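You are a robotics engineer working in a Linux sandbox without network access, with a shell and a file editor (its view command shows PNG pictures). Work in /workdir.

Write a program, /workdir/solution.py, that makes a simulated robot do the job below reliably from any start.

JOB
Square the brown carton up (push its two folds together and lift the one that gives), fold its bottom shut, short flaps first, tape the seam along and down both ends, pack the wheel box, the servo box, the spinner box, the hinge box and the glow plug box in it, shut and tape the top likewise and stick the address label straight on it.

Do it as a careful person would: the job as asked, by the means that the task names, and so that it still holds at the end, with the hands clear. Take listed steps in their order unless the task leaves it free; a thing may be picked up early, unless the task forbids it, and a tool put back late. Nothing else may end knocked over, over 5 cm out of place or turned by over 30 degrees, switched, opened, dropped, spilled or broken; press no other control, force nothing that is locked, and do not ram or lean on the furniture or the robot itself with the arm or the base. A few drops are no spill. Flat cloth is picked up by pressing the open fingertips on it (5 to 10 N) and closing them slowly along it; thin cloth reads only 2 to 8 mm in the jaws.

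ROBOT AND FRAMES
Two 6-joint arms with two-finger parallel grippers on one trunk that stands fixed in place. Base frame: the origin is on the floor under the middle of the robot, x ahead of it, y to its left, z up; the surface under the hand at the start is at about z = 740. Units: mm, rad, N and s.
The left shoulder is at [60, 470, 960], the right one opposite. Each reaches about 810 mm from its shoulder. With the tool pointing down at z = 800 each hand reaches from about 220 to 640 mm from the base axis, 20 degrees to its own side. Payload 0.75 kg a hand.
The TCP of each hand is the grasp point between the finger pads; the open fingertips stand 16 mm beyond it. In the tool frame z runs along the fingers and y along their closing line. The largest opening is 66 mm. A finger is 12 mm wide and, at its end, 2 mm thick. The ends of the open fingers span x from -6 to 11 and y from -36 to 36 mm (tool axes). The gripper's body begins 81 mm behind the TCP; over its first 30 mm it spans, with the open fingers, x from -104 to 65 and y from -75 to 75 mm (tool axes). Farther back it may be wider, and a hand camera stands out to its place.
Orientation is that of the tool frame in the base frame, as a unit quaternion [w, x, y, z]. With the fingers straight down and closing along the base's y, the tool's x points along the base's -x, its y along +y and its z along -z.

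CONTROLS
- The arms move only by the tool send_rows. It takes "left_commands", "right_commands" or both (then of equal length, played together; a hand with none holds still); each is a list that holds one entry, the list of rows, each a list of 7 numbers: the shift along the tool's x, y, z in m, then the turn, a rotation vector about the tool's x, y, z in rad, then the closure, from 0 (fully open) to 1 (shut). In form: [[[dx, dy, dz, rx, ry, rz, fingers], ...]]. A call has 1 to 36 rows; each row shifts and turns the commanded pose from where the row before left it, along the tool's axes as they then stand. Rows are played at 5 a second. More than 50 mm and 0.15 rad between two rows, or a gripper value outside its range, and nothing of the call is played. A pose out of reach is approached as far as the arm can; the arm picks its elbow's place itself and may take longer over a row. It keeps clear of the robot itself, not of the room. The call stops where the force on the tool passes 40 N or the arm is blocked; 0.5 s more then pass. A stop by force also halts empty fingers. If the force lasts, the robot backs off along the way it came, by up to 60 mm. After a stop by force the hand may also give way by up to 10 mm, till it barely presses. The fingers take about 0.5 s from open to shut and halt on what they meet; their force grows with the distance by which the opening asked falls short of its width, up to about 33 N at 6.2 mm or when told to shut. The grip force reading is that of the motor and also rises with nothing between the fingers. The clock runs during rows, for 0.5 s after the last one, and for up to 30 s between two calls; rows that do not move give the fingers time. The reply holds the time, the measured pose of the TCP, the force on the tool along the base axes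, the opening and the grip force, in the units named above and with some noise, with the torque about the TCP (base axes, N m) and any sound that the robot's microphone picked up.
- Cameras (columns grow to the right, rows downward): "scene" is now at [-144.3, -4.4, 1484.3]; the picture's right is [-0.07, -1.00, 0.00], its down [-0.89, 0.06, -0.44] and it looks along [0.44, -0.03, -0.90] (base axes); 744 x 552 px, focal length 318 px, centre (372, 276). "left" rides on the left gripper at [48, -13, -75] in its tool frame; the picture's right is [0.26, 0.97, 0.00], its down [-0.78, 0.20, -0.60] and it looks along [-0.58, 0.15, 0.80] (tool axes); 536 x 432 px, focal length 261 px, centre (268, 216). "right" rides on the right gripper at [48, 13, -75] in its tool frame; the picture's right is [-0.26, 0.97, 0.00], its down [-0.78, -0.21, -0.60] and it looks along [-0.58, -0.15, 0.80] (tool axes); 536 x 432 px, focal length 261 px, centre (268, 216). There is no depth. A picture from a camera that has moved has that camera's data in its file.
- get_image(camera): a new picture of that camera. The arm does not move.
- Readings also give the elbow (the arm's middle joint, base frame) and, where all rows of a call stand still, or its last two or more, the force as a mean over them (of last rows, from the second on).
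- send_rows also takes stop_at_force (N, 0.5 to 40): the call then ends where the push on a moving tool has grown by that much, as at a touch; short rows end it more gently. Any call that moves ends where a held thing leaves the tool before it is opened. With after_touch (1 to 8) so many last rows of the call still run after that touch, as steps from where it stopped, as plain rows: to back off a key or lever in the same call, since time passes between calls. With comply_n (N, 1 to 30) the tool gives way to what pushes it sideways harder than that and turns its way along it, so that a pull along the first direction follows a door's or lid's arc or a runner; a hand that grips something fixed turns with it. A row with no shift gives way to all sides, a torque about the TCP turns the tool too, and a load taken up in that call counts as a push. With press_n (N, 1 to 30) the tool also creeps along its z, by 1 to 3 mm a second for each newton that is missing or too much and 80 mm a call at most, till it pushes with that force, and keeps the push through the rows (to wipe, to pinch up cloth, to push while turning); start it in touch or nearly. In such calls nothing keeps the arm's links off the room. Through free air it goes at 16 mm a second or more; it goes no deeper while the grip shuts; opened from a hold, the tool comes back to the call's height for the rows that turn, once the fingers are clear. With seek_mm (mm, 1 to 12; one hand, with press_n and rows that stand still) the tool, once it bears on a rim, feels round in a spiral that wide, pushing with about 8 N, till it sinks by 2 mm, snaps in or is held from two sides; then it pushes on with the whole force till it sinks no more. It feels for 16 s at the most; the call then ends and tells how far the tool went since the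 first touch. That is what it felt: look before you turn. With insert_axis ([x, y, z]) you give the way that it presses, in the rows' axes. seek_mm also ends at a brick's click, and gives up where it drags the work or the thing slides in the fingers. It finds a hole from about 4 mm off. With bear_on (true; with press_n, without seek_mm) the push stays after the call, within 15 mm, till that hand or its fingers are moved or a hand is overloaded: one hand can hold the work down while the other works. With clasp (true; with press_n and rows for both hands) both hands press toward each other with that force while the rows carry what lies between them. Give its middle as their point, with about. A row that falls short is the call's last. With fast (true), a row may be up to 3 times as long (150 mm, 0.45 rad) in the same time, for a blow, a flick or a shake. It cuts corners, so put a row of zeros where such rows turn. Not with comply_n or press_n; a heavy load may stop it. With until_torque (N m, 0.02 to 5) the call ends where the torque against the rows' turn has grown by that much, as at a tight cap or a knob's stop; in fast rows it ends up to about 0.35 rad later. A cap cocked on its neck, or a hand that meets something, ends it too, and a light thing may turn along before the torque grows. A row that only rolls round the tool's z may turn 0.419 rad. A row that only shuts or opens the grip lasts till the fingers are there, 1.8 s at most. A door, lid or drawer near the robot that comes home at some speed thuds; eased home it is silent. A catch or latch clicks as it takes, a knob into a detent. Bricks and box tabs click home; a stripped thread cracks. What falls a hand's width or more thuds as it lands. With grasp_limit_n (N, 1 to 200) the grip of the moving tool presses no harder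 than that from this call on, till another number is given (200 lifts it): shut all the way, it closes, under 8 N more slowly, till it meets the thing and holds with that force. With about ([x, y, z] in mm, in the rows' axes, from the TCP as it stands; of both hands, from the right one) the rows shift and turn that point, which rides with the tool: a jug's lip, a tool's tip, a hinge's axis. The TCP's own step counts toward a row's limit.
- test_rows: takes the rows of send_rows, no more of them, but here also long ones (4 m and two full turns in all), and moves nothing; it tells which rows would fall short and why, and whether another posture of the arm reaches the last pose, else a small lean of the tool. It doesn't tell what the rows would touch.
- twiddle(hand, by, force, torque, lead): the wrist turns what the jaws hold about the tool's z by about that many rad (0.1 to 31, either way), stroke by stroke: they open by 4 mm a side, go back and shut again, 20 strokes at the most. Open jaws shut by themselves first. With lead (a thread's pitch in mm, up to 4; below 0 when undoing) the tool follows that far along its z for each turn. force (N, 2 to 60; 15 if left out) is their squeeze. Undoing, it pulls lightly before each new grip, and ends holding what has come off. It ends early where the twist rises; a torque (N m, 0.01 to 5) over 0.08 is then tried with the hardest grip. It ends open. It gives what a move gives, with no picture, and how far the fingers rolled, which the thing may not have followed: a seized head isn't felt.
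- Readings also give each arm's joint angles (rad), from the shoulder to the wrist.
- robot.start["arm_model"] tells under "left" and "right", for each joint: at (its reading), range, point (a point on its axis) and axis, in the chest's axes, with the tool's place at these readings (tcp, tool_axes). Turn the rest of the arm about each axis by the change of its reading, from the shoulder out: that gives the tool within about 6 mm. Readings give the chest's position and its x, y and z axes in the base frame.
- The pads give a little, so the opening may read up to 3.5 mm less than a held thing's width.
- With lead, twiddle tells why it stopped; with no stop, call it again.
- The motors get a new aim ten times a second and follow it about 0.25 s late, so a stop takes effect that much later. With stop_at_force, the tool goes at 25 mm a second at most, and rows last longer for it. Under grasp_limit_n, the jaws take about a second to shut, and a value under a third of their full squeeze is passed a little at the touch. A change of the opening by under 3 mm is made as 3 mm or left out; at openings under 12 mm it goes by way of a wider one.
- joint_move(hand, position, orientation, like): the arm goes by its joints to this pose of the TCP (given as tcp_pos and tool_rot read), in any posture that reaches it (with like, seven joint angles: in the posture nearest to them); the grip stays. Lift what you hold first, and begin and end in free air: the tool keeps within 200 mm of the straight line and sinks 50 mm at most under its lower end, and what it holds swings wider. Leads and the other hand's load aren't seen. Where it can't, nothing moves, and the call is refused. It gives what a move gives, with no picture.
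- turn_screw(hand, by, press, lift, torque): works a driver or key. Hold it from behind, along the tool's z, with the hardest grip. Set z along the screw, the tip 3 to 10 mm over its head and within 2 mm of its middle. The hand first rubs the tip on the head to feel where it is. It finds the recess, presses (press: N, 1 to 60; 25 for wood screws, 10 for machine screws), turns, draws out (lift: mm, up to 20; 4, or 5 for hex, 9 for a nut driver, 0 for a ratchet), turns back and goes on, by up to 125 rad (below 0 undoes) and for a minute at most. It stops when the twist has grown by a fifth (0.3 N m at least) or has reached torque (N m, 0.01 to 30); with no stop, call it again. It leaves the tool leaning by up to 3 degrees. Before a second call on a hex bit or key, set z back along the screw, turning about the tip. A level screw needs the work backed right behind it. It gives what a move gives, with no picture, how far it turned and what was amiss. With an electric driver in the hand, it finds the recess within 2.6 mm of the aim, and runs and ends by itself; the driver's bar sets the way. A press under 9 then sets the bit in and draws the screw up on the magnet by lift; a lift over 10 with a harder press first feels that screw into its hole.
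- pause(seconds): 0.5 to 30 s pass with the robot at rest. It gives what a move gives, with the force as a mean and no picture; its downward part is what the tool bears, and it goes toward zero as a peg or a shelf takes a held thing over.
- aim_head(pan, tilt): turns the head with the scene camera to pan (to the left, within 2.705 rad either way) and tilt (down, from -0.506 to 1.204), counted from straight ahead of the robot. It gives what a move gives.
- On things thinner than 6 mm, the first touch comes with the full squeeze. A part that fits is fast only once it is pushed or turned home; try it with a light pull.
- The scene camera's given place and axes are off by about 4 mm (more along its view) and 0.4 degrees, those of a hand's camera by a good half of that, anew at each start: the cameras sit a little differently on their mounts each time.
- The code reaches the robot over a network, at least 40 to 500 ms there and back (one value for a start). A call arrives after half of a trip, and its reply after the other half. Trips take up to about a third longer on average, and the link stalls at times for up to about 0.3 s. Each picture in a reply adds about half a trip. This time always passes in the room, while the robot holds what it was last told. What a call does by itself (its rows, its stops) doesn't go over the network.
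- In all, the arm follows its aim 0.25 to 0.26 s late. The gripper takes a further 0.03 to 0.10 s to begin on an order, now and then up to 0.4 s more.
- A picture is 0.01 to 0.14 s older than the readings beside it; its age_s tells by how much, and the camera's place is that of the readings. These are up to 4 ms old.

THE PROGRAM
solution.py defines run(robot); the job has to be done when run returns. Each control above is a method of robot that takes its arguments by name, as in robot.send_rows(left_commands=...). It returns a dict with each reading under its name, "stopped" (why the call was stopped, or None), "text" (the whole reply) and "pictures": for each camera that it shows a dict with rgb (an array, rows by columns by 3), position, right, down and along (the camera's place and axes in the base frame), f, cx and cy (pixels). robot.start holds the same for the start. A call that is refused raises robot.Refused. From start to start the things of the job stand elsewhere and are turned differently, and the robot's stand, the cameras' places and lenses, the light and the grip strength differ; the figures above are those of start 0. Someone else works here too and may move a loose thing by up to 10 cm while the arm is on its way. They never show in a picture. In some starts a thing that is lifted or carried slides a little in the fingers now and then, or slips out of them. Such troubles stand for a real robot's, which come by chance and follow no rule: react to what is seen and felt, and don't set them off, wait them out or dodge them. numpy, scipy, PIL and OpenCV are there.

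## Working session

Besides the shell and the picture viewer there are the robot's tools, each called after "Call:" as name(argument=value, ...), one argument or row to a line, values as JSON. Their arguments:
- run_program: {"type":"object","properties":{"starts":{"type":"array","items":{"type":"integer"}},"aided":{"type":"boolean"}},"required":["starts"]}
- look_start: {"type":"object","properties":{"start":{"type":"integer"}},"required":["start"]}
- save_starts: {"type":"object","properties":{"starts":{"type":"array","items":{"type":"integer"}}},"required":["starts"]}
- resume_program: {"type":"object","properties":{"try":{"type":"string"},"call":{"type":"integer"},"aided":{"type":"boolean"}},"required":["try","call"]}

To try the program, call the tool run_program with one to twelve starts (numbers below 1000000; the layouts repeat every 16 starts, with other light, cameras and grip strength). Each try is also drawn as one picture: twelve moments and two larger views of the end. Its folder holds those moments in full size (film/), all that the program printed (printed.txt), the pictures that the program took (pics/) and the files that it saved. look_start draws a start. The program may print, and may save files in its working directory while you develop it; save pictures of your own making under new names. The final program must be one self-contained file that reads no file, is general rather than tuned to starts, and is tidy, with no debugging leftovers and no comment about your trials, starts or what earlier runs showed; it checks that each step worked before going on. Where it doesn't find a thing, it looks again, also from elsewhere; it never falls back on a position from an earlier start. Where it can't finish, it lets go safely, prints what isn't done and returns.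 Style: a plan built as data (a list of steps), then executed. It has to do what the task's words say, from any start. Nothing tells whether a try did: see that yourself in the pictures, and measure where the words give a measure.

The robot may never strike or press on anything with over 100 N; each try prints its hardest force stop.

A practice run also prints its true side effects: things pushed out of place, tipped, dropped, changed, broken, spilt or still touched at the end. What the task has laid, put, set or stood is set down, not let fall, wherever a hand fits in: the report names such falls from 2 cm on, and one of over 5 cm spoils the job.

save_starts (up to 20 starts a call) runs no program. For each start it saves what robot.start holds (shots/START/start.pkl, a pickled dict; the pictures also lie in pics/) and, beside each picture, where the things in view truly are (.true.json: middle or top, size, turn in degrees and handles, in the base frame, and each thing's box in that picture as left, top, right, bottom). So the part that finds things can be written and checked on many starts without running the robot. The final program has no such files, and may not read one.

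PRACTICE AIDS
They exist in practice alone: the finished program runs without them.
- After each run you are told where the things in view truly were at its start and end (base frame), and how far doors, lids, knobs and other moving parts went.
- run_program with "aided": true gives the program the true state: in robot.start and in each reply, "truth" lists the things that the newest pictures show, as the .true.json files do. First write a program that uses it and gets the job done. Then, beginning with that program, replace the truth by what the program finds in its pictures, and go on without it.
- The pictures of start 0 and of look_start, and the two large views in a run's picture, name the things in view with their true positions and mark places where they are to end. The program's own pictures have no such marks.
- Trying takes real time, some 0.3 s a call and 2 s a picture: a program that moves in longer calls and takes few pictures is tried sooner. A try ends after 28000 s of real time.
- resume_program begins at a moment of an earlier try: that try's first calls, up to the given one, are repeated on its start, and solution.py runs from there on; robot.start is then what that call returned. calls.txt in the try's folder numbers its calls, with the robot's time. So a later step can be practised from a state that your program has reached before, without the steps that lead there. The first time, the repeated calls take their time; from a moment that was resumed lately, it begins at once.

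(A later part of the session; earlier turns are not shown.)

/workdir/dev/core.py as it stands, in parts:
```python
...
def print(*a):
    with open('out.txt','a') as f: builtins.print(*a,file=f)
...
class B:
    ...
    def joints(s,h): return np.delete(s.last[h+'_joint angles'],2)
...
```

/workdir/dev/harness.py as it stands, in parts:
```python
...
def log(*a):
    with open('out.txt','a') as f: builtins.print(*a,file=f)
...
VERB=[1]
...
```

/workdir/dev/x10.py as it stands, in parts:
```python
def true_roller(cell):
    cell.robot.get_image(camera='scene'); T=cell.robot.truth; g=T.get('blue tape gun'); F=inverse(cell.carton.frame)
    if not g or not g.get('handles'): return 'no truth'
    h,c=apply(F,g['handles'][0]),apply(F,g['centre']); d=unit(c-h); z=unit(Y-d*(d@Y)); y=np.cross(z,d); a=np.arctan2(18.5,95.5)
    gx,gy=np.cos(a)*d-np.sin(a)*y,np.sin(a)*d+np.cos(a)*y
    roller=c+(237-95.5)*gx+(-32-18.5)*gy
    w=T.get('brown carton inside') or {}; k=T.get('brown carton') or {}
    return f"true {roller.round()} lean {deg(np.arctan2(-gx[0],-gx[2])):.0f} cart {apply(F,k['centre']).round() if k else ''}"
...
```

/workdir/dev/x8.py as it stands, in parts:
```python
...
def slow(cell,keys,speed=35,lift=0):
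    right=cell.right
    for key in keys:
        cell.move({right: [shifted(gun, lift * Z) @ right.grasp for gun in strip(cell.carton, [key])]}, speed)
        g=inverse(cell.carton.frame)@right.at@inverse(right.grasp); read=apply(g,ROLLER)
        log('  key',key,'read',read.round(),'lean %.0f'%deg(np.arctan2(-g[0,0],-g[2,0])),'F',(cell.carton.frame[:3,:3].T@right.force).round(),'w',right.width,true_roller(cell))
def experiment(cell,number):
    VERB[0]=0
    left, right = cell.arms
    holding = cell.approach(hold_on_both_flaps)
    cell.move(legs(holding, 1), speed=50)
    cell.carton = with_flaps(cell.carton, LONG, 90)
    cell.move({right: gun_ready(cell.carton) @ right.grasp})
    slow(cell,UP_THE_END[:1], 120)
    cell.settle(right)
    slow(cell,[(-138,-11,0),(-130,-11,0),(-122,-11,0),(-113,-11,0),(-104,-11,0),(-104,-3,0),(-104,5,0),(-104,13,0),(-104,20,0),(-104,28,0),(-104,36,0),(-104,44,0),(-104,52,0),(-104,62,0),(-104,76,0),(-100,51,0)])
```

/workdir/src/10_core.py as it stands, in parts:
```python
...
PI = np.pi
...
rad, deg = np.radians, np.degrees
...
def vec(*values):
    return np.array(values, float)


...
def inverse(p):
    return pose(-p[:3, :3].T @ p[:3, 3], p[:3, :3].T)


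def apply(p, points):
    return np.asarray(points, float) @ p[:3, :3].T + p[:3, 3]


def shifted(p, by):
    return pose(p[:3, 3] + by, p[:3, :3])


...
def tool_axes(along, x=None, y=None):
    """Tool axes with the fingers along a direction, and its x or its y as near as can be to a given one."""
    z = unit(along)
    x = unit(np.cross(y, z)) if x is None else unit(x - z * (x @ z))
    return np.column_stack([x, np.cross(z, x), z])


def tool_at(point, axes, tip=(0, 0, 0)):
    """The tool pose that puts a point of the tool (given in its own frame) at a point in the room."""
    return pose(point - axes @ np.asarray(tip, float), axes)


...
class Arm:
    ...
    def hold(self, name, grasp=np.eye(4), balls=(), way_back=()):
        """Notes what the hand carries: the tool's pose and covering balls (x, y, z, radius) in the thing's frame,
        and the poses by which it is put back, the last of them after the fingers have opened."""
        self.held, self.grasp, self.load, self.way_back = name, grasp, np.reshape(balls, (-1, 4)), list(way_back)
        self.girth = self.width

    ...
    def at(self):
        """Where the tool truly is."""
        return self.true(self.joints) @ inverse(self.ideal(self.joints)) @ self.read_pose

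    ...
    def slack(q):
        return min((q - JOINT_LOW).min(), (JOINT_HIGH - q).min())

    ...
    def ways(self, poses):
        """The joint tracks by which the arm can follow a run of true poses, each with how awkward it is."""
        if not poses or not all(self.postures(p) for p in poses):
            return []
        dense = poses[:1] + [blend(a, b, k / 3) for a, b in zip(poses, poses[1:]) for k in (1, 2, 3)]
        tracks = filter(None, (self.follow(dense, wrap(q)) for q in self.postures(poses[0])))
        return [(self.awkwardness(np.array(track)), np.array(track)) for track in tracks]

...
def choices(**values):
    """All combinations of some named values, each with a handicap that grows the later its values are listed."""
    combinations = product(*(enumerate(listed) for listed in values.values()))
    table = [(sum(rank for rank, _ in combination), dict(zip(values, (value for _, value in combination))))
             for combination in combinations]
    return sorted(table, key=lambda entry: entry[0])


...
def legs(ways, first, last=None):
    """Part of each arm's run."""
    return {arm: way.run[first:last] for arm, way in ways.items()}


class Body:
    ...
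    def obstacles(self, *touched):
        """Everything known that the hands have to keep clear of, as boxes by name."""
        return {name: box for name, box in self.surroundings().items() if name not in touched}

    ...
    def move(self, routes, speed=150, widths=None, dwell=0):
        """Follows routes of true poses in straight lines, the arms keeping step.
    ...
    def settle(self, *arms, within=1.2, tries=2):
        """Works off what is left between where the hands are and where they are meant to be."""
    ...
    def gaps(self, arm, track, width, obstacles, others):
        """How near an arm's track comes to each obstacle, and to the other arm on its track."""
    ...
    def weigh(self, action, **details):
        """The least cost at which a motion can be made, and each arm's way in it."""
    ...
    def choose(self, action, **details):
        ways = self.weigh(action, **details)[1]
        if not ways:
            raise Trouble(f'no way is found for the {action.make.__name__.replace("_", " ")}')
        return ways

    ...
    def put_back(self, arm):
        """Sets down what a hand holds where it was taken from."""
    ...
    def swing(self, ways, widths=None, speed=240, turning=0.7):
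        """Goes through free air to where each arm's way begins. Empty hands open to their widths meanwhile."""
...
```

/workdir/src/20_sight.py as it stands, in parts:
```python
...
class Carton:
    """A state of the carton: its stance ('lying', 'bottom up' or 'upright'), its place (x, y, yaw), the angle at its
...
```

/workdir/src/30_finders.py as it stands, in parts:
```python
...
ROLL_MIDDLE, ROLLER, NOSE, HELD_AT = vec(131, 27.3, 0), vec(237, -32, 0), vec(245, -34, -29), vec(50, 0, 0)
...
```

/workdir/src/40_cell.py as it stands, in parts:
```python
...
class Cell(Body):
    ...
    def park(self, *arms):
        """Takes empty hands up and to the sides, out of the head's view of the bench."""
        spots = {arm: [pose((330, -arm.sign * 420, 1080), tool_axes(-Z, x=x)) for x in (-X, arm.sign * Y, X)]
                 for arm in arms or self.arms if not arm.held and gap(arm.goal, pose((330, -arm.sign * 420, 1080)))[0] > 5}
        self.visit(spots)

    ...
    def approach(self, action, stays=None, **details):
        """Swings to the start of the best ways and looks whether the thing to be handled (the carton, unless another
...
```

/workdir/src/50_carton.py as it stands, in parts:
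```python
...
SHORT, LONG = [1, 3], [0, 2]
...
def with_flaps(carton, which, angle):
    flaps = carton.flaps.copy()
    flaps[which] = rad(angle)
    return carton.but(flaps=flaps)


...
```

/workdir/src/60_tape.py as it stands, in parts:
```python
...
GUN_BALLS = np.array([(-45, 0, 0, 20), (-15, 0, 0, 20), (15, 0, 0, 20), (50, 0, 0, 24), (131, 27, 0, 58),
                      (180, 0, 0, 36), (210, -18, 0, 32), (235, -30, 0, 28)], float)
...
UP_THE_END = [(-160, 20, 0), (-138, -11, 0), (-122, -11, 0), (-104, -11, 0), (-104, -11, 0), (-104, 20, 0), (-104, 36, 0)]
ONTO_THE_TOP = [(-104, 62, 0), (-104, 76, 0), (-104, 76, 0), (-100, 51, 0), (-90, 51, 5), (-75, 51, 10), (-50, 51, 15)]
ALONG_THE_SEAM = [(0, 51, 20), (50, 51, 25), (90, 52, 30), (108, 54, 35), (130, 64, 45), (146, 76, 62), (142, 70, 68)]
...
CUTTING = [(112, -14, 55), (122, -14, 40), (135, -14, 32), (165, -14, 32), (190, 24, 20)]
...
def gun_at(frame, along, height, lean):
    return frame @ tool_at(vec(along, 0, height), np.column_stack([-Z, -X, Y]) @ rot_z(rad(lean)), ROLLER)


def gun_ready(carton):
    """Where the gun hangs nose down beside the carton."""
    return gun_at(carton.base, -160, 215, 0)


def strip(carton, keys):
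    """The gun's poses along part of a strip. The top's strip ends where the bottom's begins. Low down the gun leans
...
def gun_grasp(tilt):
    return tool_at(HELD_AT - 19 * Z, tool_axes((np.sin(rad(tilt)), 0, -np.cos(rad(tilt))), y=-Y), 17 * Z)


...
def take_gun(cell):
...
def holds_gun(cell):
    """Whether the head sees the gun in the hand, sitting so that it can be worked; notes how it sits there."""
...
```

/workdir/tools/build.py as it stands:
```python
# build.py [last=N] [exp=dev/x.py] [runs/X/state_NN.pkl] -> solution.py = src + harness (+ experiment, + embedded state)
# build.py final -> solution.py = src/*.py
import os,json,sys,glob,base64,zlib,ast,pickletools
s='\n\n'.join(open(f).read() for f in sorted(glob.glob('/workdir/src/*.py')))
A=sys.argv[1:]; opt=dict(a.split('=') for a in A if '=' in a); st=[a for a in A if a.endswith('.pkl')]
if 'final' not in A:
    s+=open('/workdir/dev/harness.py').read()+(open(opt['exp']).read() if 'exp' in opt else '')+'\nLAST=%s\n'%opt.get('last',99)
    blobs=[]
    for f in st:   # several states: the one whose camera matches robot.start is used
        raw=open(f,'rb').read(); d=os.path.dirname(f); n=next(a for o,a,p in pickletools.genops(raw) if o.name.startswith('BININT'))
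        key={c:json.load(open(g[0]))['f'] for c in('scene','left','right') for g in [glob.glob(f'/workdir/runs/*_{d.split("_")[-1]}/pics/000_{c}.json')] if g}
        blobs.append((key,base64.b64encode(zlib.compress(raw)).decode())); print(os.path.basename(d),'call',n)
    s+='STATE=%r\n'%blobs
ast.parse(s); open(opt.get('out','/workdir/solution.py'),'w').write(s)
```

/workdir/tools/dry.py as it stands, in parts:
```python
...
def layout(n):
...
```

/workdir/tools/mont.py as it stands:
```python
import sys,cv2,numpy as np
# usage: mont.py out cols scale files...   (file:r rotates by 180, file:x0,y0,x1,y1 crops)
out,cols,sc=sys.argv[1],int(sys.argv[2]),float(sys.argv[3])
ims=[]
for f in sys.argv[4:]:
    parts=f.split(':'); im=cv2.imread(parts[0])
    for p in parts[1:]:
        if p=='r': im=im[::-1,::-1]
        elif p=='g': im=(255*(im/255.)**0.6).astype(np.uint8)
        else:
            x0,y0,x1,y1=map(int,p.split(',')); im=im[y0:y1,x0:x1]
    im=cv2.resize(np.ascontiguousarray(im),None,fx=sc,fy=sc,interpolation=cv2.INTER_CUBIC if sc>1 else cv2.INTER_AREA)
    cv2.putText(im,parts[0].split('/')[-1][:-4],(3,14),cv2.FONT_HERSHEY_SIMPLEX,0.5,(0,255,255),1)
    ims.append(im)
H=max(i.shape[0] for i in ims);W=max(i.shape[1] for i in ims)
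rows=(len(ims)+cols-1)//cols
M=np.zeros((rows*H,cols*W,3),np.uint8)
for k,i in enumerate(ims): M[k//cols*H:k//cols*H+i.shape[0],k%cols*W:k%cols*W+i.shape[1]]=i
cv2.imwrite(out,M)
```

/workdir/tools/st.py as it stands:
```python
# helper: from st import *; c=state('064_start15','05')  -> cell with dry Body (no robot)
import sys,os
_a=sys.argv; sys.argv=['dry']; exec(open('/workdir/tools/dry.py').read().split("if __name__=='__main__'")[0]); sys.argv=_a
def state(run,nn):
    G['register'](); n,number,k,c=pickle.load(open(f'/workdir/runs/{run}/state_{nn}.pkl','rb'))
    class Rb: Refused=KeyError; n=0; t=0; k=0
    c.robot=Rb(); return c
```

```bash
cd /workdir; W=170 tools/brief 77 47
```

```text
 key (-104, -11, 0) read [-118 -3 -10] lean 2 F [-8 -8 -3] w 22.1 true [-126 -3 -11] lean 6 cart [4 78 0]
 key (-104, 8, 0) read [-116 -3 7] lean 2 F [-3 0 -9] w 22.1 true [-124 -4 6] lean 5 cart [6 78 1]
 key (-104, 26, 0) read [-115 -2 24] lean 2 F [-4 -0 -8] w 22.1 true [-123 -1 24] lean 5 cart [6 79 1]
 key (-104, 44, 0) read [-114 -1 43] lean 2 F [-3 -1 -9] w 22.1 true [-122 -3 43] lean 5 cart [7 79 1]
 key (-96, -11, 0) read [-110 -3 -10] lean 2 F [-8 -9 -2] w 22.9 true [-126 -4 -13] lean 8 cart [4 78 0]
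 key (-96, 8, 0) read [-107 -2 7] lean 2 F [-5 -1 -9] w 22.9 true [-123 -4 4] lean 7 cart [6 79 1]
 key (-96, 26, 0) read [-107 -2 26] lean 2 F [-3 -1 -9] w 22.9 true [-122 -6 23] lean 7 cart [7 79 1]
 key (-96, 44, 0) read [-105 -1 45] lean 2 F [-4 -1 -9] w 22.9 true [-120 -3 42] lean 7 cart [7 79 1]
 key (-88, -11, 0) read [-107 -3 -11] lean 3 F [-10 -8 -3] w 23.2 true [-125 -7 -16] lean 9 cart [6 78 1]
 key (-88, 8, 0) read [-104 -3 6] lean 3 F [-5 -0 -9] w 23.2 true [-122 -6 1] lean 9 cart [8 79 1]
 TEXT 118 [heard: rip]
 key (-88, 26, 0) read [-102 -2 23] lean 3 F [-6 -0 -9] w 23.0 true [-120 -6 19] lean 9 cart [9 80 1]
 TEXT 120 [heard: rip]
 key (-88, 44, 0) read [-100 -2 43] lean 2 F [-6 -1 -10] w 23.0 true [-118 -4 39] lean 8 cart [10 81 1]
 TEXT 123 [heard: snap]
 key (-80, -11, 0) read [-102 -4 -10] lean 3 F [-9 -8 -2] w 23.6 true [-122 -6 -16] lean 10 cart [7 79 1]
 key (-80, 8, 0) read [-98 -3 6] lean 3 F [-6 -1 -9] w 23.8 true [-120 -5 -0] lean 10 cart [9 80 1]
 TEXT 128 [heard: rip]
 key (-80, 26, 0) read [-96 -3 25] lean 3 F [-6 -0 -10] w 23.8 true [-120 -3 18] lean 10 cart [10 81 1]
 TEXT 130 [heard: rip]
 key (-80, 44, 0) read [-95 -2 43] lean 3 F [-5 -1 -9] w 23.8 true [-118 -2 36] lean 10 cart [11 81 1]
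 TEXT 133 [heard: snap]
 key (-72, -11, 0) read [-93 -4 -7] lean 3 F [-10 -8 -2] w 24.1 true [-121 -2 -17] lean 12 cart [8 79 1]
 key (-72, 8, 0) read [-89 -3 6] lean 3 F [-7 -1 -9] w 24.5 true [-120 1 -3] lean 13 cart [10 81 1]
 TEXT 138 [heard: rip]
 key (-72, 26, 0) read [-87 -4 24] lean 3 F [-5 -1 -9] w 24.5 true [-117 2 15] lean 12 cart [11 81 1]
 TEXT 140 [heard: rip]
 key (-72, 44, 0) read [-86 -3 42] lean 3 F [-6 -1 -9] w 24.5 true [-117 2 33] lean 12 cart [11 80 1]
 TEXT 143 [heard: snap]
```

```bash
cd /workdir && for s in 32 33 36 40 42 43; do echo "## $s"; L=1 W=400 tools/brief 74 $s | awk '/^==/{h=$2} (h==8||h==22)&&/ton\[/{x=$0; sub(/.*ton\[/,"[",x); sub(/ide.*/,"",x); if(x!=p)printf "%s %s ",h,x; p=x} (h==8||h==22)&&/ tape \[/{print $(NF-2),$(NF-1),$NF}'; done; grep -h "grasp_force" runs/074_start3[235]/calls.txt | head -3; head -c 600 runs/074_start32/calls.txt; M=1 W=150 tools/brief 74 43 22 22 | head -32
```

```text
## 32
8 [290.0, -140.0, 866.0] -43.0 90 8 [291.0, -140.0, 866.0] -43.0 90  144 119 103]
8 [291.0, -140.0, 866.0] -43.0 90 8 [291.0, -140.0, 866.0] -43.0 90  182 185 175]
22 [391.0, -24.0, 792.0] -44.0 90 130 110 99]
174 169 161]
## 33
8 [320.0, -153.0, 866.0] -41.0 90 8 [320.0, -153.0, 866.0] -41.0 90  126 101 99]
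8 [320.0, -153.0, 866.0] -41.0 90 8 [320.0, -153.0, 866.0] -41.0 90  202 196 191]
## 36
8 [321.0, -141.0, 866.0] -45.0 90 8 [321.0, -141.0, 866.0] -45.0 90  188 180 176]
22 [431.0, -30.0, 792.0] -43.0 90 114 100 98]
191 190 191]
## 40
8 [301.0, -145.0, 866.0] -47.0 90 8 [302.0, -145.0, 866.0] -47.0 90  122 101 98]
199 193 192]
22 [431.0, -38.0, 792.0] -46.0 90 124 102 99]
200 197 194]
## 42
8 [388.0, -122.0, 866.0] -44.0 90 8 [385.0, -121.0, 866.0] -45.0 90  191 176 175]
22 [479.0, -24.0, 792.0] -41.0 90 114 101 100]
199 197 198]
## 43
8 [316.0, -154.0, 866.0] -41.0 90 8 [317.0, -155.0, 866.0] -40.0 90  201 192 191]
22 [426.0, -26.0, 792.0] -44.0 90 122 102 96]
127 106 104]
127 104 99]
1 0.8 s joint_move
2 1.6 s joint_move
3 2.9 s aim_head
4 5.5 s send_rows
5 5.8 s get_image
6 12.5 s send_rows
7 12.7 s get_image
8 12.8 s get_image
9 15.8 s send_rows
10 15.9 s get_image
11 16.1 s get_image
12 19.7 s send_rows
13 19.8 s get_image
14 20.0 s get_image
15 21.9 s send_rows
16 22.0 s get_image
17 22.2 s get_image
18 25.8 s send_rows
19 25.9 s get_image
20 26.1 s get_image
21 27.9 s send_rows
22 28.0 s get_image
23 28.2 s get_image
24 30.4 s send_rows
25 30.6 s get_image
26 30.7 s get_image
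27 33.6 s send_rows
28 33.8 s get_image
29 34.0 s get_image
30 42.5 s send_rows
31 42.7 s get== 22 tape the top (call 257, 597s, cpu 41)
 way hold_on_both_flaps l {tilt: 50, facing: -1} cost 2.2 slack 0.61 q5 0.37 q3 1.67 {}
 m 258 601s l[331 -45 923] e[-3.3 0.4 -8.2] 1.1 F[0 -2 2] w65.9
 m 260 604s l[331 -45 837] e[-0.8 -9.1 23.6] 2.6 F[1 -2 19] w65.9
 m 261 605s r[514 -219 1153] e[2.9 1.9 -18] 2.5 F[10 5 -1] w21.7
 m 262 607s r[514 -219 1010] e[-1.4 -2.2 -10.8] 1.7 F[1 0 0] w21.7
 m 263 608s r[514 -219 1010] e[-0.1 -0.4 -8.6] 0.8 F[-2 1 -7] w21.7
 m 264 609s r[514 -219 1010] e[0.2 0.8 -5.3] 0.6 F[2 0 -7] w21.7
 TEXT 265 [heard: rip, rip, rip, rip]
 TEXT 266 [heard: rip]
 m 266 619s r[396 -108 1043] e[1.5 -1.7 12.3] 1.9 F[-2 -6 4] w21.7
 m 267 620s l[331 -25 897] e[-4 -0.3 -8.3] 1.3 F[2 -7 -4] w65.9
 way hold_beside_the_seam l {lean: 0.6} cost 1.5 slack 0.48 q5 0.84 q3 1.39 {}
 m 268 624s l[390 -14 906] e[-1.3 -1.3 -7.2] 0.8 F[-7 5 0] w0.0
 m 269 626s l[390 -14 840] e[0.7 -4 14.4] 1.9 F[-1 4 16] w0.0
 TEXT 270 [heard: rip, rip, rip, rip]
 m 271 636s r[145 126 966] e[0.6 -2.6 -11.6] 2.4 F[3 -14 -3] w21.7
 TEXT 272 [heard: snap]
 m 272 644s r[208 68 1028] e[-0.9 -2.3 -10.7] 1.8 F[-1 12 -4] w22.1
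 m 273 645s l[390 -14 906] e[0 0.9 -6.2] 0.7 F[-1 0 -4] w0.0
 m 274 648s l[330 420 1080] e[-0.1 -4.9 -0.3] 1.3 F[5 -2 3] w0.0
 m 275 653s r[514 -219 1125] e[0.6 -0.7 -3.1] 0.6 F[-9 -3 -7] w21.9
 m 276 654s r[514 -219 1153] e[0.8 -0.6 -4.6] 0.7 F[-8 -2 -9] w21.9
 carton upright [378 -86] az 137 corner 91 [83 92 85 92] sup 0.97
 tape [216 214 215 218 216 218 218 214 217 214 214 122 102 96]
 CHECK FAILED tape the top
 gun (array([-0.1, -1.5, -2.2]), array([-0 , 1.2, -0]))
 way hold_on_both_flaps l {tilt: 50, facing: 1} cost 2.3 slack 0.61 q5 0.36 q3 1.68 {}
 m 280 661s l[331 -42 920] e[-3.5 0.9 -9.3] 1.2 F[-3 5 2] w66.0
 m 282 664s l[331 -42 834] e[-1.1 -5.9 21.9] 2.2 F[-1 4 20] w65.9
 m 283 665s r[518 -219 1153] e[0.3 -0.8 -2.6] 0.4 F[-9 -5 -8] w21.9
 m 284 667s r[518 -219 1010] e[1.3 -0.6 -0.5] 0.4 F[1 1 -1] w21.9
```

```bash
cd /workdir && ls runs/074_start42/ | head -100 | tr '\n' ' '; python3 tools/mont.py v/a.png 2 1.3 runs/074_start42/$(ls runs/074_start42 | grep 'r.png' | head -1):r start0/pics/000_scene.png
```

```text
calls.txt film film.png out.txt pics printed.txt solution.py state_01.pkl state_02.pkl state_03.pkl state_04.pkl state_05.pkl state_06.pkl state_07.pkl state_08.pkl state_09.pkl state_10.pkl state_11.pkl state_12.pkl state_13.pkl state_14.pkl state_15.pkl state_16.pkl state_17.pkl state_18.pkl state_19.pkl state_20.pkl state_21.pkl state_22.pkl state_23.pkl state_24.pkl state_25.pkl state_26.pkl state_27.pkl state_28.pkl v001s.pkl v001s.png v018s.pkl v018s.png v019s.pkl v019s.png v020s.pkl v020s.png v021s.pkl v021s.png v022l.pkl v022l.png v023l.pkl v023l.png v024l.pkl v024l.png v025s.pkl v025s.png v026s.pkl v026s.png v027s.pkl v027s.png v028s.pkl v028s.png v029s.pkl v029s.png v030s.pkl v030s.png v031s.pkl v031s.png v032s.pkl v032s.png v033s.pkl v033s.png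 v034s.pkl v034s.png v035r.pkl v035r.png v036s.pkl v036s.png v037s.pkl v037s.png v038s.pkl v038s.png v039s.pkl v039s.png v040s.pkl v040s.png v041r.pkl v041r.png v042s.pkl v042s.png v043s.pkl v043s.png v044s.pkl v044s.png v045s.pkl v045s.png v046l.pkl v046l.png v047s.pkl v047s.png v048s.pkl v048s.png v049l.pkl 
```

```bash
cd /workdir && python3 tools/mont.py v/a.png 2 1.5 runs/074_start42/v035r.png:r runs/074_start42/v041r.png:r runs/074_start43/v035r.png:r runs/074_start43/v034r.png:r 2>&1 | tail -1; ls runs/074_start43 | grep 'r.png'
```

```text
TypeError: 'NoneType' object is not subscriptable
v036r.png
v042r.png
v071r.png
```

```bash
cd /workdir && python3 tools/mont.py v/a.png 2 1.5 runs/074_start42/v035r.png:r runs/074_start42/v041r.png:r runs/074_start43/v036r.png:r runs/074_start43/v042r.png:r
```

```text
(no output)
```

View /workdir/v/a.png

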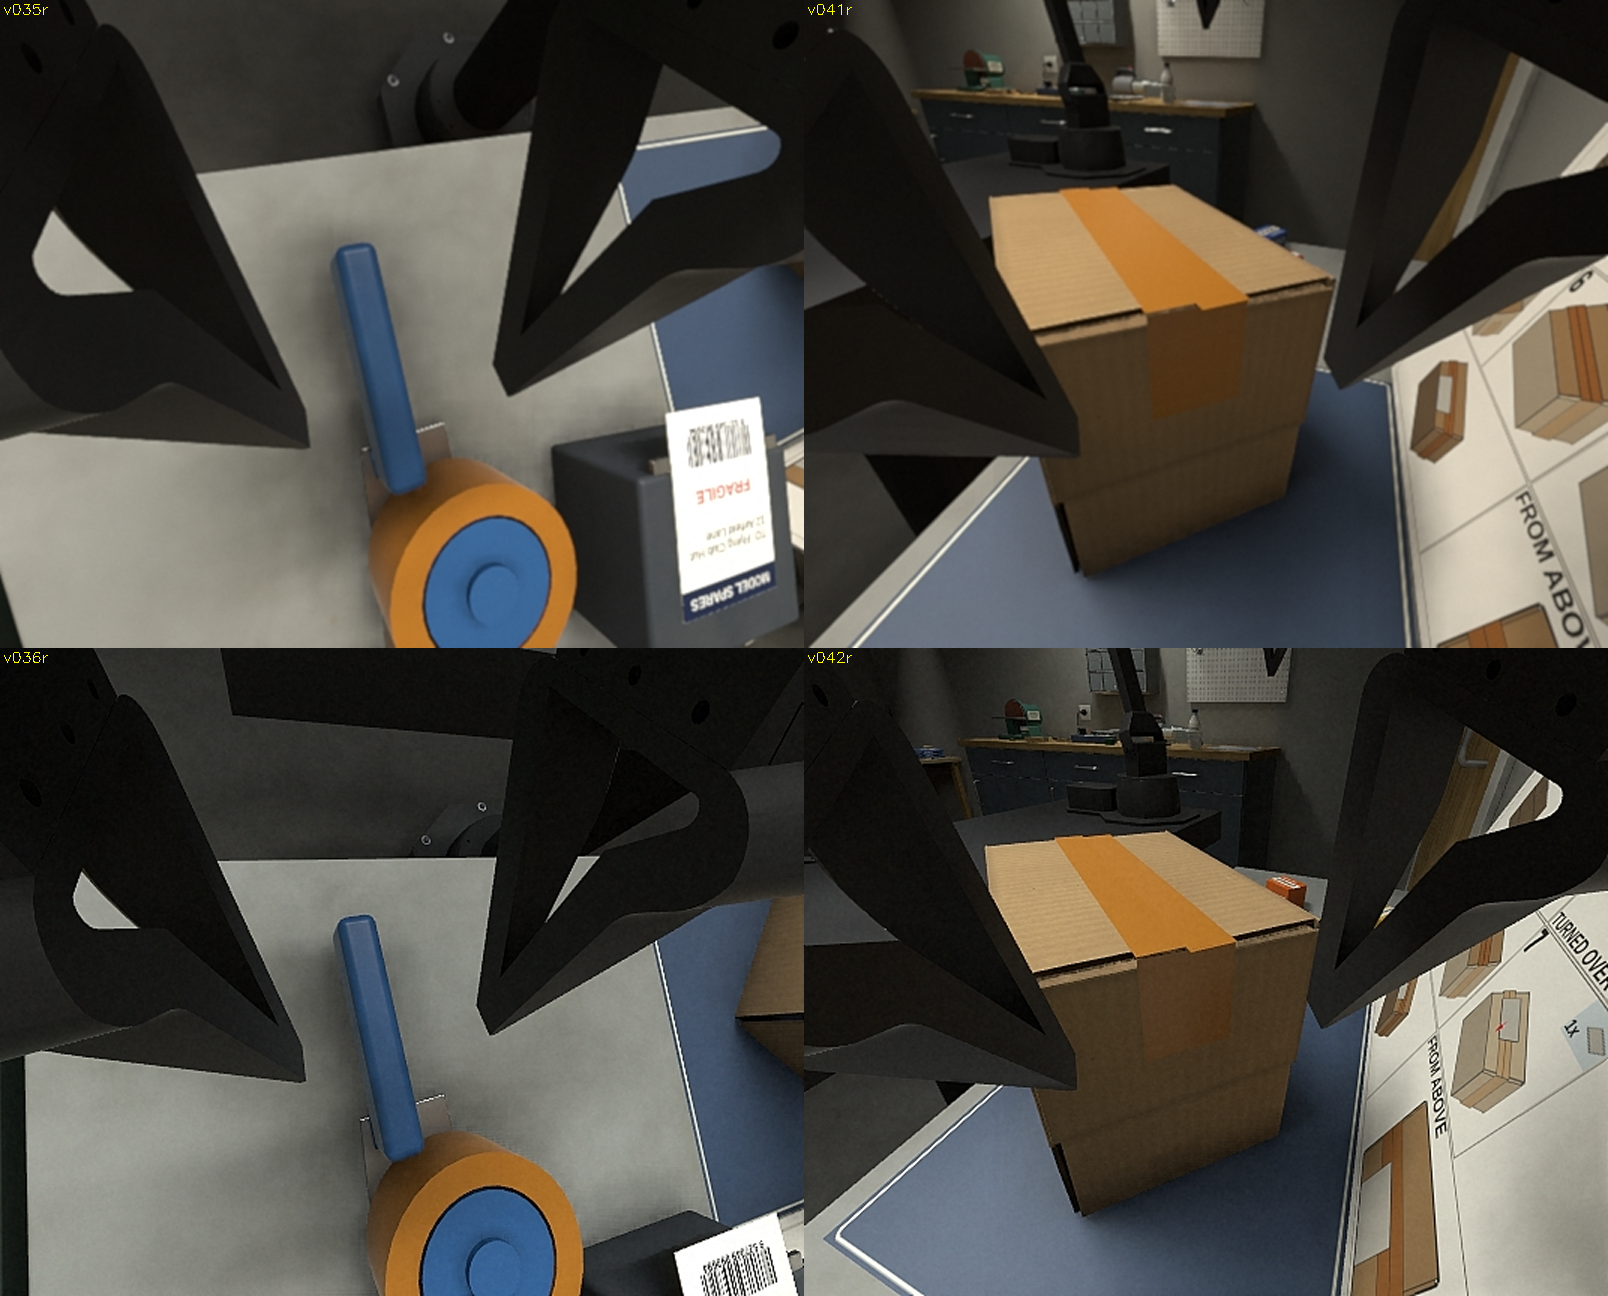

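```bash
cd /workdir && python3 - <<'E'
s=open('dev/x8.py').read()
s=s[:s.index("def experiment")]
open('dev/xl.py','w').write(s)
s+='''def experiment(cell,number):
    VERB[0]=0
    left, right = cell.arms
    def roll(keys, speed=35, lift=0):
        cell.move({right: [shifted(gun, lift * Z) @ right.grasp for gun in strip(cell.carton, keys)]}, speed)
    holding = cell.approach(hold_on_both_flaps)
    cell.move(legs(holding, 1), speed=50)
    cell.carton = with_flaps(cell.carton, LONG, 90)
    cell.move({right: gun_ready(cell.carton) @ right.grasp})
    roll(UP_THE_END[:1], 120)
    cell.settle(right)
    roll(UP_THE_END[1:] + ONTO_THE_TOP, [70] + [35] * 12)
    cell.move({left: shifted(left.goal, vec(0, 20, 60))})
    holding = cell.choose(hold_beside_the_seam)
    cell.swing(holding, {left: 0})
    cell.move(legs(holding, 1), speed=50)
    roll(ALONG_THE_SEAM[:3], 45); slow(cell,ALONG_THE_SEAM[3:], 45)
    sag = apply(right.goal @ inverse(right.grasp), ROLLER)[2] - apply(right.at @ inverse(right.grasp), ROLLER)[2]
    log('sag',sag,'grip',cell.robot.last['right_grasp_force'])
    slow(cell,[(134,47,68),(118,47,68),(102,47,68),(101,36,68),(100,24,68),(100,14,68),(100,4,68),(100,-14,68)]+CUTTING,35,sag)
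'''
open('dev/x11.py','w').write(s)
E
python3 tools/build.py exp=dev/x11.py runs/074_start40/state_08.pkl runs/074_start43/state_22.pkl runs/074_start33/state_08.pkl
```

```text
074_start40 call 108
074_start43 call 257
074_start33 call 91
```

Call:
resume_program(
  try="074_start40",
  call=108,
  aided=true,
)

```text
start 40: the program ran to its end; ended at 330 s after 51 calls; force stops 0; side effects: sc carton back bottom is still touched; sc gun is still touched; picture: runs/078_start40/film.png
truly, at the start (base frame, mm): wheel box middle [488.0, 238.0, 753.0], turned -33.0 degrees; brown carton inside top [312.0, 13.0, 818.0], turned -74.0 degrees; servo box middle [343.0, 236.0, 755.0], turned 139.0 degrees; spinner box middle [595.0, 265.0, 760.0], turned 92.0 degrees; hinge box middle [504.0, 377.0, 750.0], turned 44.0 degrees; glow plug box middle [312.0, 368.0, 751.0], turned 53.0 degrees; address label middle [477.0, -310.0, 815.0], turned -92.0 degrees; brown carton back wall middle [397.0, -118.0, 751.0], turned to 178.0 degrees (shut 90.0, open 0.0); brown carton back bottom flap middle [311.0, -143.0, 751.0], turned to 0.0 degrees (shut 90.0, open 0.0); brown carton front bottom flap middle [269.0, 1.0, 742.0], turned to 0.0 degrees (shut 90.0, open 0.0); brown carton back top flap middle [482.0, -93.0, 751.0], turned to 0.0 degrees (shut 90.0, open 0.0); brown carton left wall middle [345.0, 59.0, 748.0], turned to 2.0 degrees (shut 90.0, open 0.0); brown carton left bottom flap middle [263.0, 36.0, 748.0], turned to 0.0 degrees (shut 90.0, open 0.0); brown carton front top flap middle [440.0, 51.0, 742.0], turned to 0.0 degrees (shut 90.0, open 0.0); brown carton left top flap middle [426.0, 83.0, 748.0], turned to 0.0 degrees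 (shut 90.0, open 0.0); carton leaflet middle [627.0, -15.0, 885.0], turned -90.0 degrees
truly, at the end (base frame, mm): brown carton middle [302.0, -145.0, 866.0], turned -47.0 degrees; wheel box middle [486.0, 273.0, 753.0], turned -26.0 degrees; brown carton inside top [358.0, -92.0, 911.0], turned -47.0 degrees; servo box middle [495.0, 361.0, 775.0], turned 164.0 degrees; spinner box middle [595.0, 265.0, 760.0], turned 92.0 degrees; hinge box middle [508.0, 374.0, 750.0], turned 43.0 degrees; glow plug box middle [312.0, 368.0, 751.0], turned 53.0 degrees; address label middle [477.0, -310.0, 815.0], turned -92.0 degrees; brown carton back bottom flap middle [387.0, -67.0, 917.0], turned to 90.4 degrees (shut 90.0, open 0.0); blue tape gun middle [222.0, 43.0, 1041.0], turned -49.0 degrees; brown carton front bottom flap middle [330.0, -119.0, 917.0], turned to 90.3 degrees (shut 90.0, open 0.0); brown carton left top flap middle [282.0, -12.0, 781.0], turned to 0.0 degrees (shut 90.0, open 0.0); brown carton front top flap middle [302.0, -144.0, 778.0], turned to 1.3 degrees (shut 90.0, open 0.0); carton leaflet middle [627.0, -15.0, 885.0], turned -90.0 degrees; label feeder middle [503.0, -310.0, 777.0], turned -92.0 degrees
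truly, parts that move: brown carton back wall turns from 90 (shut) to 0 (open) degrees: 178 at the start, 45 to 178 on the way, 90.9 at the end; brown carton back bottom flap turns from 90 (shut) to 0 (open) degrees: 0 at the start, -8.4 to 90.5 on the way, 90.4 at the end; brown carton front bottom flap turns from 90 (shut) to 0 (open) degrees: 0 at the start, -1.4 to 90.4 on the way, 90.3 at the end; brown carton back top flap turns from 90 (shut) to 0 (open) degrees: 0 at the start, -0.6 to 2.4 on the way, 0.2 at the end; brown carton left wall turns from 90 (shut) to 0 (open) degrees: 2 at the start, 2 to 135 on the way, 89.1 at the end; brown carton left bottom flap turns from 90 (shut) to 0 (open) degrees: 0 at the start, 0 to 150.8 on the way, 91.6 at the end; brown carton front top flap turns from 90 (shut) to 0 (open) degrees: 0 at the start, -0.5 to 4.4 on the way, 1.3 at the end; brown carton left top flap turns from 90 (shut) to 0 (open) degrees: 0 at the start, 0 to 0 on the way, 0 at the end
```

```bash
cd /workdir; W=170 tools/brief 78 40
```

```text
 TEXT 118 [heard: rip, rip, rip]
 TEXT 119 [heard: rip]
 TEXT 125 [heard: rip, rip, rip, rip]
 TEXT 126 [heard: rip]
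 key (108, 54, 35) read [96 3 62] lean 37 F [-6 4 1] w 21.9 true [90 8 63] lean 39 cart [2 79 0]
 TEXT 128 [heard: rip]
 key (130, 64, 45) read [131 9 53] lean 44 F [-8 6 -6] w 21.7 true [131 13 50] lean 44 cart [2 79 0]
 key (146, 76, 62) read [146 9 62] lean 61 F [-6 4 -4] w 21.7 true [147 9 57] lean 60 cart [2 79 0]
 key (142, 70, 68) read [142 8 55] lean 67 F [-10 6 -4] w 21.7 true [142 10 51] lean 66 cart [2 79 0]
sag 14.501804149683608 grip 32.7
 key (134, 47, 68) read [133 8 44] lean 67 F [13 -8 -6] w 21.7 true [132 8 40] lean 67 cart [2 79 0]
 TEXT 136 [heard: rip]
 key (118, 47, 68) read [125 8 44] lean 66 F [16 -7 -5] w 21.9 true [127 9 35] lean 64 cart [2 79 0]
 key (102, 47, 68) read [113 10 43] lean 65 F [16 -6 -5] w 23.0 true [128 16 21] lean 58 cart [2 79 0]
 key (101, 36, 68) read [112 10 33] lean 65 F [8 -0 -1] w 23.2 true [127 18 10] lean 57 cart [2 79 0]
 key (100, 24, 68) read [111 10 23] lean 65 F [8 -0 -0] w 23.4 true [127 19 -2] lean 57 cart [1 79 0]
 key (100, 14, 68) read [110 10 14] lean 65 F [8 -1 -2] w 23.4 true [126 19 -10] lean 57 cart [1 79 0]
 key (100, 4, 68) read [110 9 4] lean 65 F [7 1 -1] w 23.4 true [128 20 -22] lean 57 cart [1 79 0]
 key (100, -14, 68) read [110 9 -14] lean 65 F [7 -1 -2] w 23.4 true [128 20 -39] lean 57 cart [1 79 0]
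 key (112, -14, 55) read [110 9 -11] lean 54 F [9 -7 -6] w 23.4 true [131 19 -31] lean 46 cart [1 79 0]
 key (122, -14, 40) read [122 9 -11] lean 39 F [8 -6 -4] w 22.8 true [141 14 -22] lean 33 cart [1 79 0]
 key (135, -14, 32) read [136 10 -10] lean 31 F [8 -7 -4] w 22.0 true [146 7 -18] lean 28 cart [1 79 0]
 key (165, -14, 32) read [166 9 -10] lean 31 F [-8 6 -5] w 21.9 true [174 5 -17] lean 28 cart [1 79 0]
 key (190, 24, 20) read [189 11 27] lean 20 F [1 -0 -7] w 21.9 true [201 6 24] lean 16 cart [1 79 0]
```

```bash
cd /workdir && cat > /tmp/t2.py <<'E'
exec(open('/workdir/tools/st.py').read())
import itertools
# feasibility of grasp tilt, held-at, near lean, far lean per layout
def far_keys(l): return [(134,47,l),(110,47,l),(110,7,l)]
for n in (0,2,3,4,5,6,7,10,12,14,15):
    c=layout(n); c.boxes={}; a=c.right; line=f'{n:2d} {MATS[n]} '
    for tilt in (30,42):
      for stance in ('bottom up','upright'):
        c.carton=Carton(stance,c.taping_place,flaps=[PI/2]*4); grasp=shifted(gun_grasp(tilt),10*X)
        a.hold('tape gun',grasp,GUN_BALLS); obs=c.obstacles('carton')
        def best(keys):
            W=a.ways([gun_at(c.carton.frame,*k)@grasp for k in keys]); out=[]
            for w,t in W:
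                g=c.gaps(a,t,22,obs,()); k=min(g,key=g.get); out.append((g[k],k,a.slack(t)))
            return max(out) if out else (-99,'reach',0)
        low=7 if stance=='upright' else 0
        near=[best([(-150,low,l),(-124,low,l),(-124,60,l),(-100,65,0),(0,65,20),(134,65,68)]) for l in (0,-15,-30,-45)]
        far=[best([(-124,low,0),(0,65,20),(140,60,l),(124,low,l)]) for l in (62,68,75,82)]
        line+=f'\n    {tilt} {stance[:3]} near '+' '.join(f'{g:.0f}{k[:5]}' if g<15 else 'ok' for g,k,s in near)+' | far '+' '.join(f'{g:.0f}{k[:5]}' if g<15 else 'ok' for g,k,s in far)
    print(line)
E
python3 /tmp/t2.py
```

```text
 0 (365, -185) 
    30 bot near ok ok 5leafl -15leafl | far ok ok ok 14own s
    30 upr near ok 1leafl -22leafl -42leafl | far ok -0own s -27own s -53own s
    42 bot near ok ok 5leafl -15leafl | far ok ok -99reach -99reach
    42 upr near ok 1leafl -22leafl -42leafl | far ok 8own s -99reach -99reach
 2 (415, -85) 
    30 bot near ok ok ok -1leafl | far ok ok ok 14own s
    30 upr near ok 15leafl -8leafl -28leafl | far ok -0own s -27own s -53own s
    42 bot near ok ok ok -1leafl | far ok ok -99reach -99reach
    42 upr near ok 15leafl -8leafl -28leafl | far ok 8own s -99reach -99reach
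 3 (465, -35) 
    30 bot near ok ok ok ok | far ok ok ok 14own s
    30 upr near ok ok -10label -40label | far ok -0own s -27own s -53own s
    42 bot near ok ok ok ok | far ok ok -99reach -99reach
    42 upr near ok ok -10label -40label | far ok 8own s -99reach -99reach
 4 (465, -135) 
    30 bot near ok ok ok ok | far ok ok ok 14own s
    30 upr near ok ok ok 13feede | far ok -0own s -27own s -53own s
    42 bot near ok ok ok ok | far ok ok -99reach -99reach
    42 upr near ok ok ok 13feede | far ok 8own s -99reach -99reach
 5 (415, -135) 
    30 bot near ok ok ok -1leafl | far ok ok ok 14own s
    30 upr near ok 15leafl -8leafl -28leafl | far ok -0own s -27own s -53own s
    42 bot near ok ok ok -1leafl | far ok ok -99reach -99reach
    42 upr near ok 15leafl -8leafl -28leafl | far ok 8own s -99reach -99reach
 6 (465, -185) 
    30 bot near ok ok ok ok | far ok ok ok 14own s
    30 upr near ok ok ok ok | far ok -0own s -27own s -53own s
    42 bot near ok ok ok ok | far ok ok -99reach -99reach
    42 upr near ok ok ok ok | far ok 8own s -99reach -99reach
 7 (415, -35) 
    30 bot near ok ok ok ok | far ok ok ok 14own s
    30 upr near ok ok -10feede -40label | far ok -0own s -27own s -53own s
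    42 bot near ok ok ok 1wall | far ok ok -99reach -99reach
    42 upr near ok ok -10feede -40label | far ok 8own s -99reach -99reach
10 (515, -135) 
    30 bot near ok ok ok ok | far ok ok ok 14own s
    30 upr near ok ok ok ok | far ok -0own s -27own s -53own s
    42 bot near ok ok ok ok | far ok ok ok -99reach
    42 upr near ok ok ok ok | far ok 8own s -21own s -99reach
12 (515, -85) 
    30 bot near ok ok ok ok | far ok ok ok 14own s
    30 upr near ok ok 5label -20feede | far ok -0own s -27own s -53own s
    42 bot near ok ok ok ok | far ok ok ok -99reach
    42 upr near ok ok 5label -20feede | far ok 8own s -21own s -99reach
14 (515, -35) 
    30 bot near ok ok ok ok | far ok ok ok 14own s
    30 upr near ok 12label -13label -42label | far ok -0own s -27own s -53own s
    42 bot near ok ok ok ok | far ok ok ok -99reach
    42 upr near ok 12label -13label -42label | far ok 8own s -21own s -99reach
15 (465, 15) 
    30 bot near ok ok ok ok | far ok ok ok 14own s
    30 upr near ok 7label -13label -42label | far ok -0own s -27own s -53own s
    42 bot near ok ok ok ok | far ok ok -99reach -99reach
    42 upr near ok 7label -13label -42label | far ok 8own s -99reach -99reach
```

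```bash
cd /workdir && cat dev/xl.py > dev/x12.py && cat >> dev/x12.py <<'E'
def experiment(cell,number):
    global gun_grasp, work_with_the_gun
    VERB[0]=0; left,right=cell.arms; data=[]
    def roll(keys, speed=35, lift=0):
        cell.move({right: [shifted(gun, lift * Z) @ right.grasp for gun in strip(cell.carton, keys)]}, speed)
        L=cell.robot.last; data.append((right.joints.copy(),right.commanded.copy(),right.aim.copy(),right.read_pose.copy(),L['right_ft_force'],L['right_ft_torque'],keys[-1]))
        g=right.at@inverse(right.grasp); gg=inverse(cell.carton.frame)@g
        return f"read {apply(gg,ROLLER).round()} lean {deg(np.arctan2(-gg[0,0],-gg[2,0])):.1f} T {(100*g[:3,:3].T@L['right_ft_torque']).round()} w {right.width} g {L['right_grasp_force']}"
    for tilt,x,depth in VARIANTS:
        gun_grasp=lambda t:tool_at(vec(x,0,-depth), tool_axes((np.sin(rad(t)), 0, -np.cos(rad(t))), y=-Y), 17 * Z)
        work_with_the_gun=work_with_the_gun._replace(options=choices(tilt=(tilt,), roll=(0, 5, 9), swivel=(10, 30)))
        log('VARIANT',tilt,x,depth); take_gun(cell); holds_gun(cell)
        holding = cell.approach(hold_on_both_flaps)
        cell.move(legs(holding, 1), speed=50)
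        roll(UP_THE_END[:1], 120); cell.settle(right)
        roll([(-145,0,0)],70); log('  free',roll([(-145,44,0)]),true_roller(cell))
        for s in (-112,-105,-98,-91):
            roll([(-140,0,0)],100); log('  at',s,roll([(s,0,0),(s,44,0)]),true_roller(cell)); roll([(-140,44,0)],100)
        cell.move({right: gun_ready(cell.carton) @ right.grasp}); cell.move(legs(holding,0,1)); cell.park(left)
        holds_gun(cell); cell.put_back(right); cell.park(right)
        pickle.dump(data,open('data.pkl','wb'))
VARIANTS=[(30,50,19),(42,60,19),(30,60,23),(37,60,23)]
E
python3 tools/build.py exp=dev/x12.py runs/074_start47/state_07.pkl; cat > /tmp/t3.py <<'E'
exec(open('/workdir/tools/st.py').read())
c=state('074_start47','07')
for t in (30,37,42,48): print(t,c.weigh(work_with_the_gun._replace(options=choices(tilt=(t,), roll=(0, 5, 9), swivel=(10, 30))))[0])
E
python3 /tmp/t3.py
```

```text
074_start47 call 72
30 21.84466856313608
37 20.80744618542304
42 19.558356171230074
48 inf
```

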